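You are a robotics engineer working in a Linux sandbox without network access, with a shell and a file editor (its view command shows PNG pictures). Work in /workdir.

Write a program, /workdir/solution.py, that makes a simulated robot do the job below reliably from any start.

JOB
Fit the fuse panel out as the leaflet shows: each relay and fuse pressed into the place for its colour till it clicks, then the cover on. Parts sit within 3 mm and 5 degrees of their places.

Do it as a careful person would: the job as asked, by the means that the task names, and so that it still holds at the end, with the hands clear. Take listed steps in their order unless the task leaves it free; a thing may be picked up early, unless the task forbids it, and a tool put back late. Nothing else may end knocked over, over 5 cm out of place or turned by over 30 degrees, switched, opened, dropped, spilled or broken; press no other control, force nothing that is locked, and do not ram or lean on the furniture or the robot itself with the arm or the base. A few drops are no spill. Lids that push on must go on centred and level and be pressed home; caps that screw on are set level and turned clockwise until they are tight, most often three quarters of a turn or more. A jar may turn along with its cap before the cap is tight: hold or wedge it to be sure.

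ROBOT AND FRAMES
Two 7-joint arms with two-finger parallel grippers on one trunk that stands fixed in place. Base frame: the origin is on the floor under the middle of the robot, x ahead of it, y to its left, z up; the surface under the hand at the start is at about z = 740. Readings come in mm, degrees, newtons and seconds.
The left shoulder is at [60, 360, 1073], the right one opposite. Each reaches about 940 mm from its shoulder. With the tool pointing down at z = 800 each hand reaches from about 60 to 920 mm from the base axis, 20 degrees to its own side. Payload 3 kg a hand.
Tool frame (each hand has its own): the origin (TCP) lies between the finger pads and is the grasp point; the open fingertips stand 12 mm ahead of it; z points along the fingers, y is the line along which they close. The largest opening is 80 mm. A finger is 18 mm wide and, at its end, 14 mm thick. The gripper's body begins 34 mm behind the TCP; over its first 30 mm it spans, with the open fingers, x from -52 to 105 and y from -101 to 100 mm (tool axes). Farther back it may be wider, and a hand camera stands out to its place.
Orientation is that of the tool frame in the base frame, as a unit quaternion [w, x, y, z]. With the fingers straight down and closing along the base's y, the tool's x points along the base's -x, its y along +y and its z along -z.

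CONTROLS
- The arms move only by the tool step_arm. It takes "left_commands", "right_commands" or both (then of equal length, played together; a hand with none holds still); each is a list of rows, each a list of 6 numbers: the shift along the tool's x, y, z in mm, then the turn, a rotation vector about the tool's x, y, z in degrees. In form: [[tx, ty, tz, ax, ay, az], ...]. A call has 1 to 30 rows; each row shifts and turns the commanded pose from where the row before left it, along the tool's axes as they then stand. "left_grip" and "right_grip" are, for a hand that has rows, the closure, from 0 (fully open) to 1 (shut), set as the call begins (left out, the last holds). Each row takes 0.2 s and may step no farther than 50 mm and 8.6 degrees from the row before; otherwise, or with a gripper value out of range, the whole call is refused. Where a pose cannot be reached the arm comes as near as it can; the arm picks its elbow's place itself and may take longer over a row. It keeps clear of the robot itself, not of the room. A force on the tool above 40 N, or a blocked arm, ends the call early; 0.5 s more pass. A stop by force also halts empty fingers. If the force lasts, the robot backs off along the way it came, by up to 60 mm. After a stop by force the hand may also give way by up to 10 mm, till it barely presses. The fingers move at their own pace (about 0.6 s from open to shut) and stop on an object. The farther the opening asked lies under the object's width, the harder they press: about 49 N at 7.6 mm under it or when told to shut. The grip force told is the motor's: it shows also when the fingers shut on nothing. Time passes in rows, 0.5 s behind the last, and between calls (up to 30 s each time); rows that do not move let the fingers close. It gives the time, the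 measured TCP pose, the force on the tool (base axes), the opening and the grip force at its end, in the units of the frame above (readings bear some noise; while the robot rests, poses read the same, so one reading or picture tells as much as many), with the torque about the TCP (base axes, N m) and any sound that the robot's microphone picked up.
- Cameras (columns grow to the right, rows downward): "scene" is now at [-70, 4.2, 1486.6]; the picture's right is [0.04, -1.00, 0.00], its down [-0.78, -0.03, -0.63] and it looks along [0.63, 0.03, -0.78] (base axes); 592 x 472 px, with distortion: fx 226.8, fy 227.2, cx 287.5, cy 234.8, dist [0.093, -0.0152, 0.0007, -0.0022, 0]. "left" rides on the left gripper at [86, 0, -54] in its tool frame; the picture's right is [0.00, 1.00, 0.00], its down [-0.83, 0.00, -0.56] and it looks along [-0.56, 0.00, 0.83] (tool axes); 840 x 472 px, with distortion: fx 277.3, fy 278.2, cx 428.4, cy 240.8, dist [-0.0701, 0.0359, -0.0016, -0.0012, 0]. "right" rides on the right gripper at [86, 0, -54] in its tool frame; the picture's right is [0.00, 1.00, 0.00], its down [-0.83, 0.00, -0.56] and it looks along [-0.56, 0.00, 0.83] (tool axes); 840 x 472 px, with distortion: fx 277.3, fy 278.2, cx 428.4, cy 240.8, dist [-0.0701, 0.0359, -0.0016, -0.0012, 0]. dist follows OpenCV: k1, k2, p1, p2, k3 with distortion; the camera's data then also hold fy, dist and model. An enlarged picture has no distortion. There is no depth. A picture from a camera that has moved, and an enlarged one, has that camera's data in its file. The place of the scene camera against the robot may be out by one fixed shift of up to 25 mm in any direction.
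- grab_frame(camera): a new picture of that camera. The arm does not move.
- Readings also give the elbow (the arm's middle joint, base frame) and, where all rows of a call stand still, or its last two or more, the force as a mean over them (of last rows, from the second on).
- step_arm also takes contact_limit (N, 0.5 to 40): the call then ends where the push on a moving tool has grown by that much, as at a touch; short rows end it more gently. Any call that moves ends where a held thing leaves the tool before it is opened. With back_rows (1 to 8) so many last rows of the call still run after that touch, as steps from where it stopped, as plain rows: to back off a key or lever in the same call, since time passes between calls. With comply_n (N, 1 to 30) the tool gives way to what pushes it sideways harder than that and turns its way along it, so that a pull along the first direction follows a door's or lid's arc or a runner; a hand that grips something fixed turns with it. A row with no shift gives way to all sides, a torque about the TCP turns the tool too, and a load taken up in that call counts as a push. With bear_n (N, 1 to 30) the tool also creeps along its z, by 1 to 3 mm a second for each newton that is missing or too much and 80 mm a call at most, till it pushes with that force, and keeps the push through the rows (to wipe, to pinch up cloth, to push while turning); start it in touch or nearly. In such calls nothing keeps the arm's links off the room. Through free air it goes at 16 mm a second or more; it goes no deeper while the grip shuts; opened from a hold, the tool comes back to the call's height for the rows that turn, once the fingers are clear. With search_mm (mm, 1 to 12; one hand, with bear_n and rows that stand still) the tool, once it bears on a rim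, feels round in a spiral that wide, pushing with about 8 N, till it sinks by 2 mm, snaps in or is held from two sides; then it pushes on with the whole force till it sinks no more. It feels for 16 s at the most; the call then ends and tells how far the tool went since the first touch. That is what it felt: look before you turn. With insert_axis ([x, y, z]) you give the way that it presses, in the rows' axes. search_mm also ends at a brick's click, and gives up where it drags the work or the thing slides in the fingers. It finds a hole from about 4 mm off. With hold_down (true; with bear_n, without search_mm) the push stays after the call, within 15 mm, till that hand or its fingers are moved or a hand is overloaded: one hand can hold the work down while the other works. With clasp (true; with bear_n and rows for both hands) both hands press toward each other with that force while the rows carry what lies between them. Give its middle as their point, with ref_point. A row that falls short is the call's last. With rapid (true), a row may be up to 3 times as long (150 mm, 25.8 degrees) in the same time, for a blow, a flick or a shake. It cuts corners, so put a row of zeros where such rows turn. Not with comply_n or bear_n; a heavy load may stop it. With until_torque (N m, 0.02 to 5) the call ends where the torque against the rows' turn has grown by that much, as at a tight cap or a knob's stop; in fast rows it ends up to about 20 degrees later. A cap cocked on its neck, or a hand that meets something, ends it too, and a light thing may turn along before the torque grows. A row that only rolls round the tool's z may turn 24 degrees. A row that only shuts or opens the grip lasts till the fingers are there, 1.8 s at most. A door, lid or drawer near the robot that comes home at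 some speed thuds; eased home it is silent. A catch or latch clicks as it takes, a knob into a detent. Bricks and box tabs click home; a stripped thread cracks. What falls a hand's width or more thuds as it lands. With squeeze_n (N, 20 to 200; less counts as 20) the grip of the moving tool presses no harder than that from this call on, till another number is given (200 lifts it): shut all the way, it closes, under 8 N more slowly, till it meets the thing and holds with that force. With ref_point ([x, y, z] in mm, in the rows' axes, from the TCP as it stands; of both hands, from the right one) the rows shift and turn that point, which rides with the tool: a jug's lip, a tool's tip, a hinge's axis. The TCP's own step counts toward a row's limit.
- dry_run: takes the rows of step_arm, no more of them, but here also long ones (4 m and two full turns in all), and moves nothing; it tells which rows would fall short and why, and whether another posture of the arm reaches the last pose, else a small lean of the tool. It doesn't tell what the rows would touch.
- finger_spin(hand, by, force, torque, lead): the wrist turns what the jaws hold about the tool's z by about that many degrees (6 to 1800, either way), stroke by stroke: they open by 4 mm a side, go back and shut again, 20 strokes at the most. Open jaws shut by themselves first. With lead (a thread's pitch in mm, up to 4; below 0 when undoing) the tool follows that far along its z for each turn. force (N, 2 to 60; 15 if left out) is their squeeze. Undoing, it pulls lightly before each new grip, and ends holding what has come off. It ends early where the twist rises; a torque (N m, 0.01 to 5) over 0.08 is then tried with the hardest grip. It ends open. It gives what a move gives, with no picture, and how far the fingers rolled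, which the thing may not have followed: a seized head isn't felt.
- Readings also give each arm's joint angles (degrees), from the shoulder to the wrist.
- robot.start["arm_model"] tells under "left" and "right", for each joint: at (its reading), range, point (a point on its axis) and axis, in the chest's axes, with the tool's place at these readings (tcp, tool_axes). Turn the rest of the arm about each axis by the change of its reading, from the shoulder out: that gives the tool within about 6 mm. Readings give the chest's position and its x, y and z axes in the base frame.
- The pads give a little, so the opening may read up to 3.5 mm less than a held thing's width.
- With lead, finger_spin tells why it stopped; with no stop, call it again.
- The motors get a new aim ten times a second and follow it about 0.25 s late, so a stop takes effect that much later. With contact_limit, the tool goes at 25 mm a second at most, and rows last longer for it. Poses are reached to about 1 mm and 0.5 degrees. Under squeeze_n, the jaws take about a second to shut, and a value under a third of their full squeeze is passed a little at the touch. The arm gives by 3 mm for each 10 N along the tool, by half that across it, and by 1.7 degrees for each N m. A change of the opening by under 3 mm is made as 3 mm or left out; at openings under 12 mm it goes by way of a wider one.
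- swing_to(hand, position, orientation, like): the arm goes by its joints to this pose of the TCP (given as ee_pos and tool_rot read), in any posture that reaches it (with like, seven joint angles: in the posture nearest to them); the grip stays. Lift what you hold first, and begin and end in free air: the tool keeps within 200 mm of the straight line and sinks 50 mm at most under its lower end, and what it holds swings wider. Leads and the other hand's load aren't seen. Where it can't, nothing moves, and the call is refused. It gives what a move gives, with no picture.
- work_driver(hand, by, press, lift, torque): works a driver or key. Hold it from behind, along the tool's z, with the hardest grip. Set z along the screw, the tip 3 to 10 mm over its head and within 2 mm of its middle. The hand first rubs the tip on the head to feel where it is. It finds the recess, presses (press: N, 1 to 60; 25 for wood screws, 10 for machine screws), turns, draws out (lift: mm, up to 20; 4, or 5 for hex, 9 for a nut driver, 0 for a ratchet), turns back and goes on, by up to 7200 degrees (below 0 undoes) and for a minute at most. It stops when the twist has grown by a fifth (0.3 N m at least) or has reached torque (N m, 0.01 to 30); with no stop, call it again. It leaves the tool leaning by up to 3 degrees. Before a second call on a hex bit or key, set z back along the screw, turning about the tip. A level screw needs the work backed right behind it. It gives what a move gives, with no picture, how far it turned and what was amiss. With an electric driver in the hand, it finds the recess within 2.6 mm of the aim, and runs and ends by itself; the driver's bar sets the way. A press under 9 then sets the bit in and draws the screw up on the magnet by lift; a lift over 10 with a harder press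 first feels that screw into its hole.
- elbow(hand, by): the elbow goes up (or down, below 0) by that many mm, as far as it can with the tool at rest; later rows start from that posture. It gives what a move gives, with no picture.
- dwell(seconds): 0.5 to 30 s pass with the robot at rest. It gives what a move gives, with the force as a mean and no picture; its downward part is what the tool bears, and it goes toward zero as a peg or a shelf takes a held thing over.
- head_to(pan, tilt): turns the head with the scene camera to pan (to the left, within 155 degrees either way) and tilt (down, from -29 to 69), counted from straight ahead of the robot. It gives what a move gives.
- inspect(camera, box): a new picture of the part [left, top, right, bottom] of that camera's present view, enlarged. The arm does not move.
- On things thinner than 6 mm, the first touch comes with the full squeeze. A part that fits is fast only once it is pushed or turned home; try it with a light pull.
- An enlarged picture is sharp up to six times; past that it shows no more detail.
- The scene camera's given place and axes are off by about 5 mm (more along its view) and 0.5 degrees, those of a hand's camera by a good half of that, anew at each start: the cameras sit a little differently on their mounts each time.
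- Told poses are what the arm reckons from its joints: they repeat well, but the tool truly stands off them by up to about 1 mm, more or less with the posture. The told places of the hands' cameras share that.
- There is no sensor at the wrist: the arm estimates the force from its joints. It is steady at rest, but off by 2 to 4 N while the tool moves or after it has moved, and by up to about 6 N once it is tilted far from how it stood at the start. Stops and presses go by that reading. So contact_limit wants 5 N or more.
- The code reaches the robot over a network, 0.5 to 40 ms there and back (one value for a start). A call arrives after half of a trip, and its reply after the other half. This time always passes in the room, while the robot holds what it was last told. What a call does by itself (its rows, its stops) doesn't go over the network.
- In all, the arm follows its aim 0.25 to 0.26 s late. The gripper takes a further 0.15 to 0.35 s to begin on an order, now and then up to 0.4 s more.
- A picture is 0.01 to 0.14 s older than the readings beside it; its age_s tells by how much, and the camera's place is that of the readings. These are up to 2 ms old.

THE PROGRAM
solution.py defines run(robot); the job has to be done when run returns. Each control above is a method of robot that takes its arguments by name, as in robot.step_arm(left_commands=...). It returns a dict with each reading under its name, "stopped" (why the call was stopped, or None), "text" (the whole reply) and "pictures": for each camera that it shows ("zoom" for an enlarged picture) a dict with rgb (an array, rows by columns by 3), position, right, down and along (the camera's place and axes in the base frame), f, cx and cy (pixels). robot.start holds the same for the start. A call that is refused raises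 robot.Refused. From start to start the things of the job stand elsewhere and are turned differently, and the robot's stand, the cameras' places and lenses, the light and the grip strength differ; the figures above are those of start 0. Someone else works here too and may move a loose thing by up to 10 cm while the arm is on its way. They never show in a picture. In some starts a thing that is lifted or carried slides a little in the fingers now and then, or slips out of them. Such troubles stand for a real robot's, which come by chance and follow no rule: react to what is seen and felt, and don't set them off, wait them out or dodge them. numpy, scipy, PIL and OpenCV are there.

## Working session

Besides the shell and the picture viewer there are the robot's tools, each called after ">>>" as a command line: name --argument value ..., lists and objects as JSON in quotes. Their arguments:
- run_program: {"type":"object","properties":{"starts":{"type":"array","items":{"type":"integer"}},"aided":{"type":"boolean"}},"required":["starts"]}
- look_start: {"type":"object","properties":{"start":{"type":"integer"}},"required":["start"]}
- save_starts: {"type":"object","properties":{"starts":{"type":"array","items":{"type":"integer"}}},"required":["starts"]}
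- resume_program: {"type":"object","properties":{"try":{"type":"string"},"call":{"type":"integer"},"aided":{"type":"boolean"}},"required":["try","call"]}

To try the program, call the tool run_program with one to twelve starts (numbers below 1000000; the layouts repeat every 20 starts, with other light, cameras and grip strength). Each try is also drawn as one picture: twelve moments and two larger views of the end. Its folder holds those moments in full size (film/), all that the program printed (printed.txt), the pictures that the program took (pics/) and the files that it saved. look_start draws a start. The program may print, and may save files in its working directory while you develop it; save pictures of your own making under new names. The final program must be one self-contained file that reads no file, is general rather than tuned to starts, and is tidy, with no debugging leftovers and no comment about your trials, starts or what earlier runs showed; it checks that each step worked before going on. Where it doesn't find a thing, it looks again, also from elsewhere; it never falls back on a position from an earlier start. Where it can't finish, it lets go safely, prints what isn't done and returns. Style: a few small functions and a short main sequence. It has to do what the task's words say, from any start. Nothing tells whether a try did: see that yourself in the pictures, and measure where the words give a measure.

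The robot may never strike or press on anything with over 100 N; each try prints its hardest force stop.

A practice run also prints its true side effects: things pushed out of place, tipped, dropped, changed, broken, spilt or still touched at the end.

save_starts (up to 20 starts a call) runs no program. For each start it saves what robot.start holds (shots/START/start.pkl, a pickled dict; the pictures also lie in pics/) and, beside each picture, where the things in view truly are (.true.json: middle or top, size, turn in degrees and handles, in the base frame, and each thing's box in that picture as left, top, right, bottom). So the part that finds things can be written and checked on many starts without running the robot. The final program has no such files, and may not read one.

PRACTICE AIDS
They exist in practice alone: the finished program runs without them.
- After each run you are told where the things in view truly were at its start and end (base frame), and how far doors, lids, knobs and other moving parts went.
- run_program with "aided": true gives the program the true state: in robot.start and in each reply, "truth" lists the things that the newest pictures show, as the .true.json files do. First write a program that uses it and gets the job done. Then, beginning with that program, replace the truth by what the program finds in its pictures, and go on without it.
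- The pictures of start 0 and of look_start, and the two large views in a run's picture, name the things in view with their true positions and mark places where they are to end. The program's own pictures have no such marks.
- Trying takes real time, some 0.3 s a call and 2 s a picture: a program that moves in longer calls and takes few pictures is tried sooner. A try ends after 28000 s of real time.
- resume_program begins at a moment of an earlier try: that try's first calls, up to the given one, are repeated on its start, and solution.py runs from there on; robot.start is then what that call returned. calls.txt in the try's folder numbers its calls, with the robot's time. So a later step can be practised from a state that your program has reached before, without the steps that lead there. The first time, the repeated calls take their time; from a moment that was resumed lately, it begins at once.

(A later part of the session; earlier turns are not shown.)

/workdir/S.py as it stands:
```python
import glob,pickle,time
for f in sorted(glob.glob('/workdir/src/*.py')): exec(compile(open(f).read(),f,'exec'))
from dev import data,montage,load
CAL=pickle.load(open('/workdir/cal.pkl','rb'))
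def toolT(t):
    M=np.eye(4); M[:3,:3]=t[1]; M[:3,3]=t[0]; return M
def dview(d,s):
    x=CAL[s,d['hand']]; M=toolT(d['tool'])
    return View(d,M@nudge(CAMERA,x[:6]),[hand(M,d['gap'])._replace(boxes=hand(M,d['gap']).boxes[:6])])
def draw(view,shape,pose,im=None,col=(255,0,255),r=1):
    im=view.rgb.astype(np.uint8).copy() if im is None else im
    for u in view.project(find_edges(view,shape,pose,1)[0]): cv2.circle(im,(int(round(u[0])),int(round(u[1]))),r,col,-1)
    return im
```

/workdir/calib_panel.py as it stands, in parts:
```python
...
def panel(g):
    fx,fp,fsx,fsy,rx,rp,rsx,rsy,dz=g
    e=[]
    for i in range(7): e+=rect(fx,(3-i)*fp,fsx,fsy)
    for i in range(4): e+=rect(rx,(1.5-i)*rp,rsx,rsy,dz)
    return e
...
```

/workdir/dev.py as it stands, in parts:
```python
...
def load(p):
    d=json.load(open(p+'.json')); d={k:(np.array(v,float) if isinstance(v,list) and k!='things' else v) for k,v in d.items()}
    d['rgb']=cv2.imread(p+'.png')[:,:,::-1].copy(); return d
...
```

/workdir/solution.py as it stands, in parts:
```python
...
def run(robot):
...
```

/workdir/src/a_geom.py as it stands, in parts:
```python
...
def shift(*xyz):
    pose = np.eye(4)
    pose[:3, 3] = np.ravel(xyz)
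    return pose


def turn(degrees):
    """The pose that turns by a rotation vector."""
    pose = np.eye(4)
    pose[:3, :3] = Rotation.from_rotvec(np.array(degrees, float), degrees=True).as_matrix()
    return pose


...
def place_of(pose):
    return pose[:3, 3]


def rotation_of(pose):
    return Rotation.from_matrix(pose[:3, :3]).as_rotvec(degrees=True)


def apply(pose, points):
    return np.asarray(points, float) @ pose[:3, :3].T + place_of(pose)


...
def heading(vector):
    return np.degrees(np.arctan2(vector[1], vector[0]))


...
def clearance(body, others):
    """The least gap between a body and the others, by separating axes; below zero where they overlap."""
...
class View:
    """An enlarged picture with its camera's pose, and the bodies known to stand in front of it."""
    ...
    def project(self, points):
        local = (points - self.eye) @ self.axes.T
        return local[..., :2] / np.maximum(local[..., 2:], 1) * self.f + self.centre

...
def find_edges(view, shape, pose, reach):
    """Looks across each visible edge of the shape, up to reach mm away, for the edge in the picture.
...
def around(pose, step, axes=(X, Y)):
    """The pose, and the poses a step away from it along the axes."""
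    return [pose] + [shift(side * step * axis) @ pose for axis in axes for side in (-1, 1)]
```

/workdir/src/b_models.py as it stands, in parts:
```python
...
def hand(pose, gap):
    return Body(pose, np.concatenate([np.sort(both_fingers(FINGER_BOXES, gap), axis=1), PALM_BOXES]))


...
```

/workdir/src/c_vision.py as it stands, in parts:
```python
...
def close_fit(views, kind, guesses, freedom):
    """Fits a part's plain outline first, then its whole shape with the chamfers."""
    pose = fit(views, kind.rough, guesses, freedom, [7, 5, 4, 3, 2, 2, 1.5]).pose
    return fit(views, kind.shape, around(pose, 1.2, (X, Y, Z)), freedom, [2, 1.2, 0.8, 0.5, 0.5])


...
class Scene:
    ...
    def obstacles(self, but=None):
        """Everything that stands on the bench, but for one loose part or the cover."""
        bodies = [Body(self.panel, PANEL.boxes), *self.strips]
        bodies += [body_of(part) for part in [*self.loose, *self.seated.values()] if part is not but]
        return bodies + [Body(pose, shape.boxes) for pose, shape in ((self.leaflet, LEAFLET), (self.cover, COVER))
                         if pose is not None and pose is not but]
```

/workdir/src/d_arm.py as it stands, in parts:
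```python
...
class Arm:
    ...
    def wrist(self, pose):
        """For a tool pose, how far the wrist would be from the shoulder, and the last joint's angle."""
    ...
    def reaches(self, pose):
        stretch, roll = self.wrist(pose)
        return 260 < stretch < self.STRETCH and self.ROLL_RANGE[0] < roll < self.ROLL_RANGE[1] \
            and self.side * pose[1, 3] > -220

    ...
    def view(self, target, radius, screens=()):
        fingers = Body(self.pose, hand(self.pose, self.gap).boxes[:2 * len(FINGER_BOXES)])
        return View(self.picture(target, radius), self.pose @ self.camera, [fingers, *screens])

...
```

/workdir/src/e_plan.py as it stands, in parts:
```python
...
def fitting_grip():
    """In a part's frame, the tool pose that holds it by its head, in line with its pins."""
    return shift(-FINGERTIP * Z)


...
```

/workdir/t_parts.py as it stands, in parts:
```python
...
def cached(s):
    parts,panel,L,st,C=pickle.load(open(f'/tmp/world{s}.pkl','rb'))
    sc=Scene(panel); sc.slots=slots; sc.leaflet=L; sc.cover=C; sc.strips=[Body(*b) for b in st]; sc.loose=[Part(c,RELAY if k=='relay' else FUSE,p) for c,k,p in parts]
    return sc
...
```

```bash
cd /workdir && cat >> S.py <<'E'
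def runviews(run):
    """(meta, picture) for each picture of a dev run."""
    V=pickle.load(open(f'/workdir/runs/{run}/views.pkl','rb'))
    F=sorted(glob.glob(f'/workdir/runs/{run}/pics/*_zoom.png'),key=lambda f:int(f.split('/')[-1].split('_')[0]))[-len(V):]
    return {v['n']:(v,load(f[:-4])) for v,f in zip(V,F)}
def big(view,shape,pose,reach=1,k=3,crop=None):
    im=cv2.resize(view.rgb,None,fx=k,fy=k,interpolation=cv2.INTER_CUBIC).clip(0,255).astype(np.uint8)
    p,n,o,c=find_edges(view,shape,pose,reach); u=view.project(p)
    for a,b,cc in zip(u,u+n*o[:,None],c):
        cv2.circle(im,tuple(((a+.5)*k).astype(int)),2,(255,0,255),-1)
        if cc>4: cv2.circle(im,tuple(((b+.5)*k).astype(int)),1,(255,255,0),-1)
    lo=((u.min(0)-12)*k).clip(0).astype(int); hi=((u.max(0)+12)*k).astype(int)
    return im[lo[1]:hi[1],lo[0]:hi[0]]
E
cat > t_held.py <<'E'
from S import *
R=runviews('009_start0'); ims=[]
for n,kind in ((46,RELAY),(87,RELAY),(127,FUSE)):
    m,p=R[n]; v=View(p,m['camera'],[Body(np.eye(4),hand(np.eye(4),m['gap']+1).boxes[:6])])
    e=inv(fitting_grip()); f=close_fit([v],kind,around(e,3,(X,Z)),[4,.5,4,.5,3,.5])
    print(n,place_of(f.pose),f.score,place_of(m['camera']),m['f'])
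    ims.append(big(v,kind.shape,f.pose,k=4))
h=max(i.shape[0] for i in ims)
cv2.imwrite('v/a.png',np.hstack([np.pad(i,((0,h-i.shape[0]),(0,0),(0,0))) for i in ims])[:,:,::-1])
E
python t_held.py
```

```text
46 [ 2.18 -0.04 10.51] 0.8164103944426037 [ 85.43  -1.65 -54.81] 556.9
87 [ 1.27 -0.11 11.43] 0.7209059306253098 [ 85.43  -1.65 -54.81] 556.9
127 [ 0.24 -0.18 11.83] 0.5526988798201495 [ 87.22   0.85 -55.81] 566.8
```

View /workdir/v/a.png

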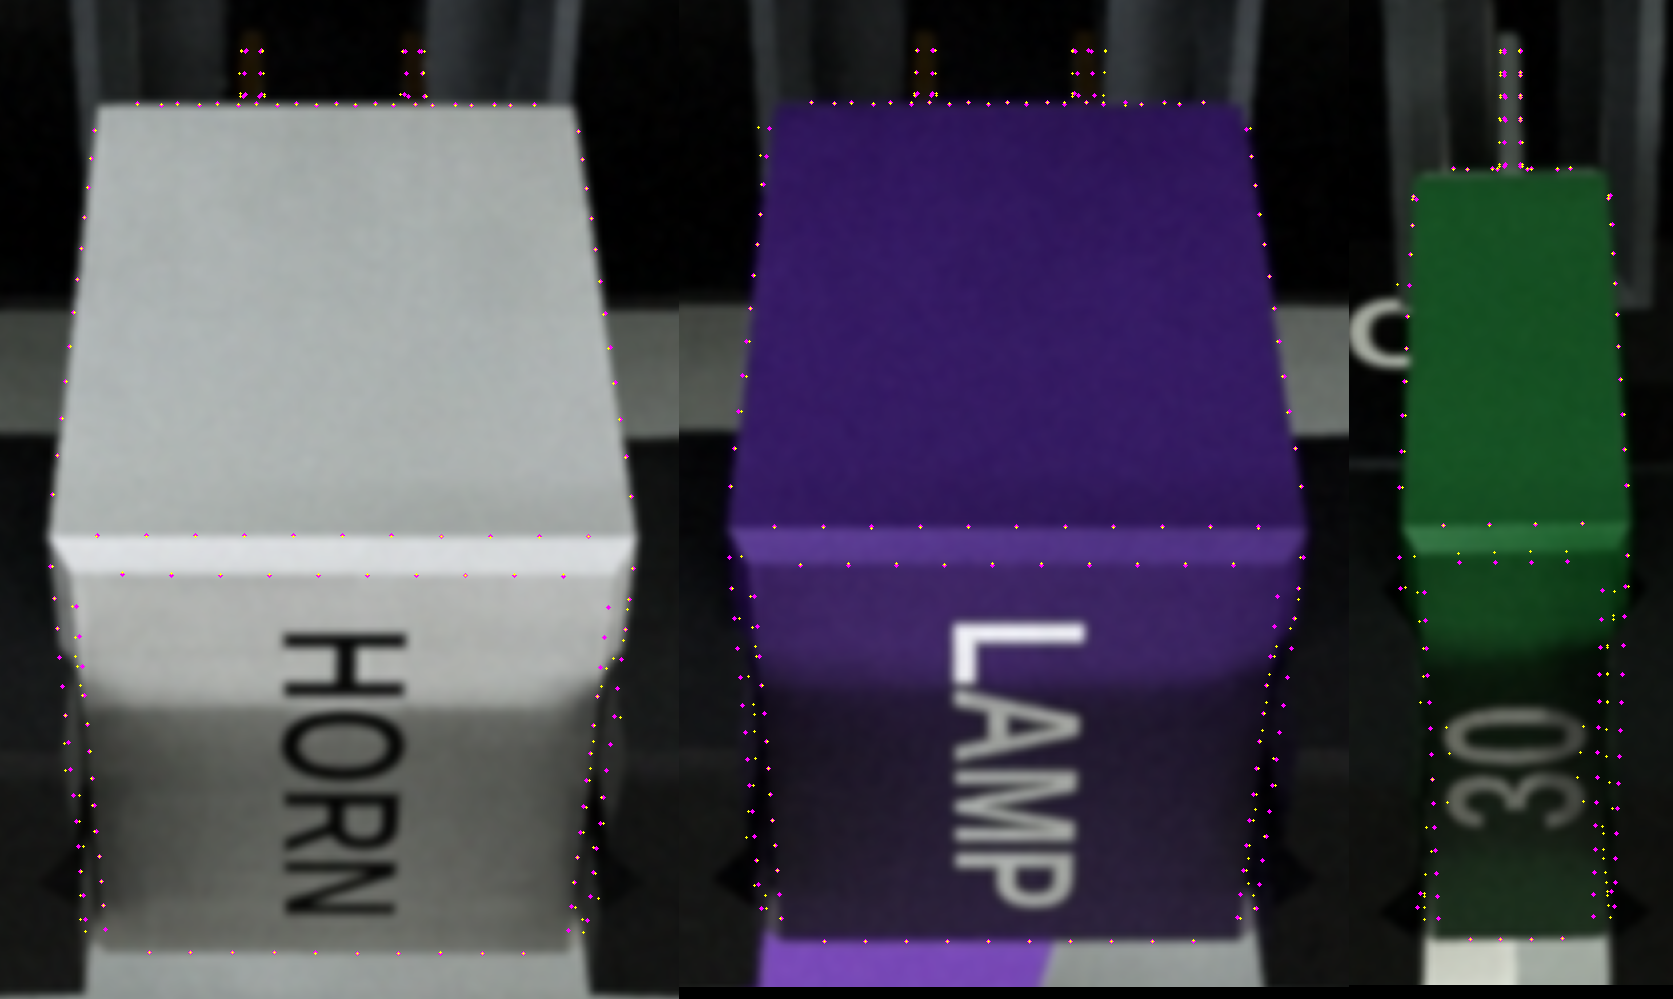

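```bash
cd /workdir && cat > solution.py <<'E'
import numpy as np
def run(robot):
    h='left' if robot.start['left_ee_pos'][2]<900 else 'right'
    for box in ([320,235,535,356],[358,230,498,309],[358,290,498,369],[230,170,633,397]):
        robot.inspect(camera=h,box=box)
E
```

```text
(no output)
```

>>> resume_program --try "009_start0" --call 47

```text
start 0: the program ran to its end; ended at 75 s after 4 calls; force stops 0; side effects: panel relay0 is still touched; picture: runs/019_start0/film.png
truly, at the start (base frame, mm): fuse panel cover middle [759.0, -443.0, 768.0], turned 110.0 degrees; green blade fuse middle [605.0, 437.0, 744.0], turned 82.0 degrees; red blade fuse middle [690.0, 359.0, 744.0], turned 98.0 degrees; yellow blade fuse middle [717.0, 124.0, 744.0], turned -47.0 degrees; blue blade fuse middle [415.0, 58.0, 744.0], turned 68.0 degrees; yellow blade fuse middle [652.0, 212.0, 744.0], turned -32.0 degrees; orange blade fuse middle [373.0, 132.0, 744.0], turned 0.0 degrees; green blade fuse middle [655.0, 123.0, 744.0], turned -20.0 degrees; white plug-in relay middle [626.0, -230.0, 751.0], turned -137.0 degrees; purple plug-in relay middle [722.0, -223.0, 751.0], turned 46.0 degrees; purple plug-in relay middle [734.0, -35.0, 751.0], turned -8.0 degrees; teal plug-in relay middle [461.0, -69.0, 751.0], turned -120.0 degrees; relay strip middle [535.0, -335.0, 749.0], turned -90.0 degrees; fuse strip middle [565.0, 255.0, 749.0], turned -90.0 degrees; leaflet middle [889.0, -38.0, 873.0], turned -90.0 degrees
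truly, at the end (base frame, mm): fuse panel cover middle [759.0, -443.0, 768.0], turned 110.0 degrees; red blade fuse middle [690.0, 359.0, 744.0], turned 98.0 degrees; yellow blade fuse middle [717.0, 124.0, 744.0], turned -47.0 degrees; blue blade fuse middle [415.0, 58.0, 744.0], turned 68.0 degrees; yellow blade fuse middle [652.0, 212.0, 744.0], turned -32.0 degrees; orange blade fuse middle [373.0, 132.0, 744.0], turned 0.0 degrees; green blade fuse middle [655.0, 123.0, 744.0], turned -20.0 degrees; white plug-in relay middle [604.0, 25.0, 795.0], turned -90.0 degrees; purple plug-in relay middle [722.0, -223.0, 751.0], turned 46.0 degrees; purple plug-in relay middle [734.0, -35.0, 751.0], turned -8.0 degrees; teal plug-in relay middle [461.0, -69.0, 751.0], turned -120.0 degrees; fuse strip middle [565.0, 255.0, 749.0], turned -90.0 degrees; leaflet middle [889.0, -38.0, 873.0], turned -90.0 degrees; relay strip middle [535.0, -335.0, 749.0], turned -90.0 degrees
```

```bash
cd /workdir && cat > t_held2.py <<'E'
from S import *
R=runviews('009_start0'); m,p0=R[46]; ims=[]
P=[load(f[:-4]) for f in sorted(glob.glob('runs/019_start0/pics/*_zoom.png'))[-4:]]
scr=[Body(np.eye(4),hand(np.eye(4),m['gap']+1).boxes[:6])]
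V=[View(p,m['camera'],scr) for p in P]
e=inv(fitting_grip()); kind=RELAY
for name,vs in (('4x',V[:1]),('6x',V[1:3]),('2x',V[3:])):
    f=close_fit(vs,kind,around(e,3,(X,Z)),[4,.5,4,.5,3,.5])
    g=fit(vs,kind.shape,[f.pose],[4,.5,4,.5,3,.5],[.4,.3,.3])
    print(name,vs[0].f,place_of(f.pose),rotation_of(f.pose),f.score,place_of(g.pose))
for p in P:
    r=p['rgb'].astype(int); v=View(p,m['camera']); u=v.project(apply(f.pose,[14,-11,3])).round().astype(int)
    if 0<u[1]<470: print(round(p['f']),r[u[1],u[0]-9:u[0]+9,1])
cv2.imwrite('v/a.png',np.hstack([P[0]['rgb'][:,200:640],P[1]['rgb']])[:,:,::-1])
E
python t_held2.py
```

```text
4x 1060.4 [ 1.91 -0.03 10.7 ] [-0.02 -0.14 -0.  ] 0.817638876512926 [ 1.82 -0.02 10.81]
6x 1649.0 [ 1.85 -0.09 10.69] [-0.01 -0.32  0.27] 0.8233991229917548 [ 1.77 -0.08 10.79]
2x 557.1 [ 2.11 -0.06 10.54] [ 0.05 -0.19 -0.04] 0.8240347407404568 [ 2.08 -0.05 10.56]
1060 [  1   3   3   2   1   2   1  15  34  58 123 176 180 176 178 181 180 178]
1649 [  0   0   0   2  26  52  56  52  51  45  70 138 180 187 184 184 184 186]
1618 [  0   0   0   0  14  36  46  46  47  48  58 122 185 196 188 186 185 181]
557 [  3   3   3   2   3   0  16  36  48 110 171 175 174 175 175 174 174 175]
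```

View /workdir/v/a.png

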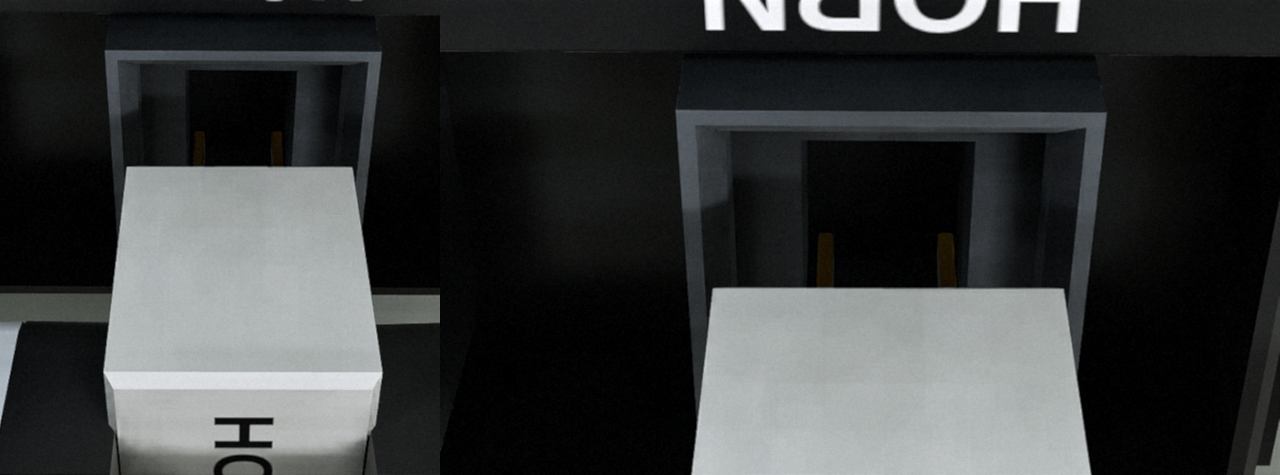

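```bash
cd /workdir && cat > t_held3.py <<'E'
from S import *
R=runviews('009_start0'); m,p0=R[46]; ims=[]
P=[load(f[:-4]) for f in sorted(glob.glob('runs/019_start0/pics/*_zoom.png'))[-4:]]
print(place_of(m['tool']),rotation_of(inv(DOWN)@m['tool']),rotation_of(inv(CAMERA)@m['camera']))
tool=shift(605.8,24.1,811.5)@DOWN
for p in P[:1]+[p0]: print(p['position'],p['along'],p['down'])
held=shift(1.8,0,10.8)
for p,t in [(p0,m['tool'])]+[(p,tool) for p in P]:
    v=View(p,t@m['camera'],[Body(t,hand(t,21).boxes[:6]),Body(t@held,RELAY.shape.boxes)])
    for fr in ([3,3,3,.3,.3,.7],[3,3,3,0,0,.7],[3,3,3,2,2,.7]):
        f=fit([v],PANEL,around(shift(577,-50,776),2),fr,[4,3,2,1,.7,.5,.3])
        print(round(p['f']),apply(f.pose,RELAY.sockets[0]),rotation_of(f.pose),round(f.score,2),round(f.evidence))
v=View(P[3],tool@m['camera'],[Body(t,hand(t,21).boxes[:6]),Body(t@held,RELAY.shape.boxes)])
cv2.imwrite('v/a.png',big(v,PANEL,f.pose,k=2)[:,:,::-1])
E
python t_held3.py
```

```text
[602.   24.7 820.3] [0.   0.11 0.23] [-0.   -0.01 -0.14]
[520.3  23.7 866.2] [ 0.56  0.   -0.83] [0.83 0.   0.56]
[516.4  25.3 875.2] [ 0.56 -0.   -0.83] [ 0.83 -0.    0.56]
557 [602.82  24.42 775.98] [-0.1   0.04 -0.07] 0.98 91
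557 [602.76  24.43 776.11] [-0.    0.   -0.03] 0.98 89
557 [602.84  24.42 775.92] [-0.14  0.08 -0.09] 0.98 92
1060 [602.86  24.42 776.03] [-0.03  0.   -0.24] 0.88 30
1060 [602.85  24.42 776.04] [-0.   -0.   -0.21] 0.88 29
1060 [602.9   24.45 775.91] [-0.36  0.14 -0.43] 0.92 31
1649 [603.36  24.31 775.81] [-0.01  0.01 -0.29] 0.96 21
1649 [603.37  24.31 775.79] [-0.    0.   -0.27] 0.95 20
1649 [603.33  24.31 775.81] [-0.09  0.12 -0.32] 0.97 22
1618 [603.  25. 776.] [0. 0. 0.] 0.0 0
1618 [603.  25. 776.] [0. 0. 0.] 0.0 0
1618 [603.  25. 776.] [0. 0. 0.] 0.0 0
557 [603.07  24.12 776.32] [-0.14 -0.07 -0.36] 0.96 106
557 [602.98  24.15 776.47] [-0.   -0.   -0.32] 0.93 99
557 [603.09  24.12 776.28] [-0.17 -0.07 -0.36] 0.96 106
```

View /workdir/v/a.png

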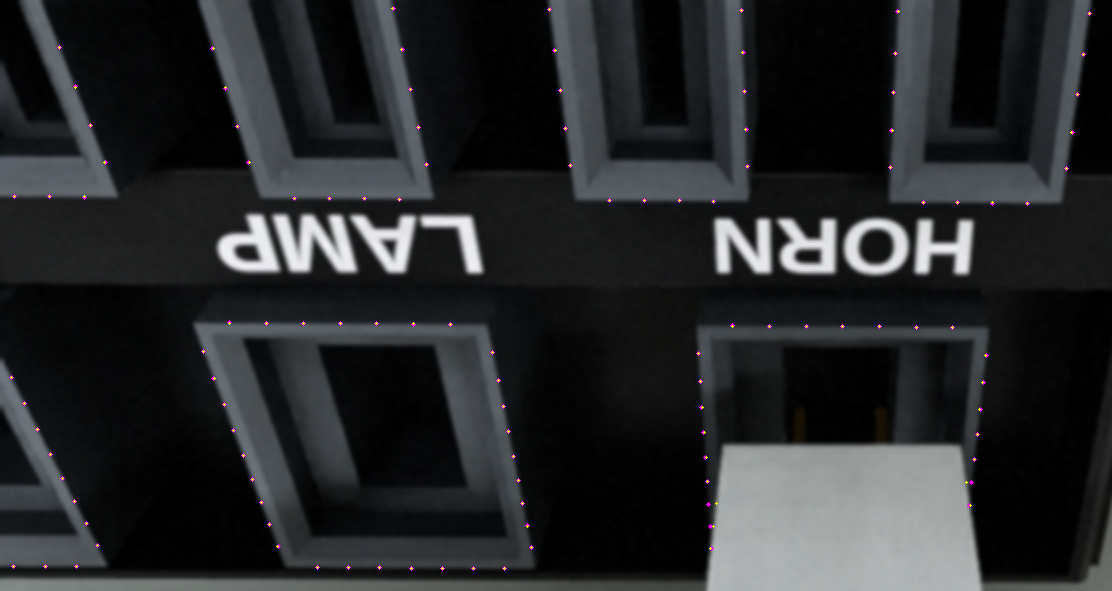

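```bash
cd /workdir
cat t_parts.py | head -40; cat t_plan.py
```

```text
from S import *
import sys
code=dict(w='white',p='purple',t='teal',g='green',r='red',y='yellow',b='blue',o='orange')
slots=[Slot(code[c],k,so) for c,(k,so) in zip('wpptgrybyog',[(k,so) for k in (RELAY,FUSE) for so in k.sockets])]
def world(s):
    D,T,P=data(s); V=[dview(D[k],s) for k in ('left_near','right_near','left_far','right_far')]
    sc=Scene(shift(P+[2,0,0])); sc.slots=slots; sc.leaflet=find_leaflet(V,740); sc.strips=find_strips(V,740)
    sc.cover=find_cover(V,740,sc.obstacles())
    return D,T,P,V,sc
def cached(s):
    parts,panel,L,st,C=pickle.load(open(f'/tmp/world{s}.pkl','rb'))
    sc=Scene(panel); sc.slots=slots; sc.leaflet=L; sc.cover=C; sc.strips=[Body(*b) for b in st]; sc.loose=[Part(c,RELAY if k=='relay' else FUSE,p) for c,k,p in parts]
    return sc
if __name__=='__main__':
  for s in map(int,sys.argv[1:]):
    D,T,P,V,sc=world(s); t0=time.time()
    for v in V: v.screens.append(Body(sc.leaflet,LEAFLET.boxes))
    parts=find_parts(V,sc); t1=time.time()
    tp=[t for t in T if t['size'][0]<30]; out=[]
    for i,p in enumerate(parts):
        c=apply(p.pose,[0,0,(p.kind.tip-p.kind.size[2]/2)/2]); t=min(tp,key=lambda t:norm(c-t['centre'])); e=norm(c-t['centre'])
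        if e>3.5 or p.pose[2,1]<.9 or not t['name'].startswith(p.colour): out.append((i,p.colour,round(e,1),round(p.pose[2,1],2),(place_of(p.pose)-P).round().tolist()))
    print(s,len(parts),'%.1fs'%(t1-t0),out if s!=12 else '')
    if len(parts)<11: print([(t['name'],t['centre']-P) for t in tp if min(norm(place_of(p.pose)-t['centre']) for p in parts)>15])
    if 'odd0' in D:
        v=dview(D['odd0'],s); i=min(range(len(parts)),key=lambda i:norm(v.project(place_of(parts[i].pose))-v.size/2))
        import S; b=S.best_of; S.best_of=lambda f,l:(print('   odd',[(round(x[1],2),round(x[2])) for x in f]),b(f,l))[1]
        q=fit_lying(v,parts[i],sc.floor_at(place_of(parts[i].pose)))
        if q is None: q=fit_anyhow([v],parts[i])
        S.best_of=b; print('   %.1fs'%(time.time()-t1),parts[i].colour,(place_of(q).round(1),q[2,:3].round(2)))
        parts[i]=face_up(parts[i]._replace(pose=q))
    pickle.dump(([(p.colour,p.kind.name,p.pose) for p in parts],sc.panel,sc.leaflet,[tuple(b) for b in sc.strips],sc.cover),open(f'/tmp/world{s}.pkl','wb'))
from t_parts import *
st=pickle.load(open('shots/0/start.pkl','rb'))
arms=[Arm(None,st,n) for n in ('left','right')]; arms[0].other,arms[1].other=arms[1],arms[0]
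print([a.wrist(a.pose) for a in arms],st['left_joint angles'],st['right_joint angles'])
for s in map(int,sys.argv[1:]):
    sc=cached(s); out=[]; t0=time.time()
    for n,slot in enumerate(sc.slots):
        c=[p for p in sc.loose if p.colour==slot.colour] or [p for p in sc.loose if lookalikes(p.colour)==lookalikes(slot.colour)]
        if not c: out.append('MISSING'); continue
        p=c[0]; givers=[a for a in arms if a.other.reaches(sc.seat(slot).pose@fitting_grip())]
        try:
            g,d=choose_grasp(arms,givers,p,sc)
            if not d: laying_pose(g.arm,givers,p.kind,inv(g.pose)@p.pose,g.width,sc,sc.obstacles(but=p))
            room=clearance(hand(g.pose,g.opening),sc.obstacles(but=p))
            out.append(g.arm.name[0]+('' if d else '*%d/%d'%(g.width,np.degrees(np.arccos(-g.pose[2,2]))))+('(%.1f)'%room if room<3 else '')+('!' if not givers else ''))
        except Trouble as e: out.append('FAIL%s%s'%(slot.colour,place_of(p.pose).round()))
        sc.loose=[q for q in sc.loose if q is not p]; sc.seated[n]=sc.seat(slot)
    print(s,' '.join(out),'%.0fs'%(time.time()-t0))
```

```bash
cd /workdir && cat > t_cov.py <<'E'
from t_parts import *
st=pickle.load(open('shots/0/start.pkl','rb'))
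arms=[Arm(None,st,n) for n in ('left','right')]; arms[0].other,arms[1].other=arms[1],arms[0]
print(arms[0].shoulder)
for s in range(20):
    sc=cached(s); sc.loose=[]; ob=sc.obstacles(but=sc.cover); out=[]
    seat=sc.panel@shift(34*Z)
    for ax in (0,90):
      best=None
      for lean in (0,8,-8,16,-16,24,-24,32,-32):
        for a in arms:
            for fl in (0,180):
                g=shift(5*Z)@turn((ax+fl)*Z)@DOWN@turn(lean*Y)
                if a.reaches(sc.cover@g) and any(a.reaches(seat@turn(y*Z)@g) for y in (90,-90)):
                    c=clearance(hand(sc.cover@g,26 if ax==0 else 70),ob)
                    if c>3 and best is None: best=(a.name[0],lean,round(c),round(a.wrist(sc.cover@g)[0]))
      out.append(best)
    print(s,place_of(sc.panel)[:2].round(),place_of(sc.cover)[:2].round(),round(heading(sc.cover[:,0])%180),out,'cover-clear',round(clearance(Body(sc.cover,COVER.boxes),ob)))
E
python t_cov.py
```

```text
[  60.   359.8 1073.1]
0 [577. -50.] [ 758. -443.] 111 [('r', 0, 93, 620), ('r', 0, 89, 620)] cover-clear 70
1 [577.   0.] [ 690. -440.] 72 [('r', 0, 109, 552), ('r', 0, 92, 552)] cover-clear 71
2 [677. -50.] [ 913. -300.] 26 [('r', -24, 40, 706), None] cover-clear 60
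3 [627.   0.] [ 757. -380.] 23 [('r', 0, 72, 613), ('r', 0, 69, 613)] cover-clear 19
4 [627.   0.] [ 752. -242.] 92 [('r', 0, 36, 619), ('r', 0, 35, 619)] cover-clear 14
5 [677.   0.] [ 864. -292.] 2 [('r', 8, 53, 696), None] cover-clear 49
6 [677.   0.] [ 755. -288.] 92 [('r', 0, 54, 615), ('r', 0, 69, 615)] cover-clear 29
7 [627. -50.] [ 778. -350.] 62 [('r', 0, 68, 635), ('r', 0, 98, 635)] cover-clear 64
8 [627. 100.] [ 760. -265.] 73 [('r', 0, 69, 623), ('r', 0, 79, 623)] cover-clear 55
9 [627.  50.] [ 790. -265.] 153 [('r', 0, 63, 653), ('r', 0, 77, 653)] cover-clear 53
10 [577.  50.] [ 725. -282.] 138 [('r', 0, 67, 586), ('r', 0, 71, 586)] cover-clear 42
11 [577. -50.] [ 662. -376.] 89 [('r', 0, 55, 520), ('r', 0, 72, 520)] cover-clear 36
12 [577. -50.] [ 739. -351.] 91 [('r', 0, 75, 595), ('r', 0, 71, 595)] cover-clear 27
13 [627. -50.] [ 775. -425.] 12 [('r', 0, 72, 634), ('r', 0, 69, 634)] cover-clear 43
14 [577. 100.] [ 714. -238.] 95 [('r', 0, 69, 582), ('r', 0, 82, 582)] cover-clear 46
15 [677. -50.] [ 862. -382.] 24 [('r', -8, 87, 694), ('r', 8, 94, 707)] cover-clear 76
16 [577. -50.] [ 726. -343.] 67 [('r', 0, 68, 583), ('r', 0, 82, 583)] cover-clear 55
17 [ 627. -100.] [ 729. -393.] 94 [('r', 0, 67, 587), ('r', 0, 67, 587)] cover-clear 49
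18 [727. -50.] [ 809. -333.] 96 [('r', 0, 38, 665), ('r', 0, 36, 665)] cover-clear 28
19 [727.  50.] [ 881. -332.] 86 [None, ('r', 16, 109, 688)] cover-clear 108
```

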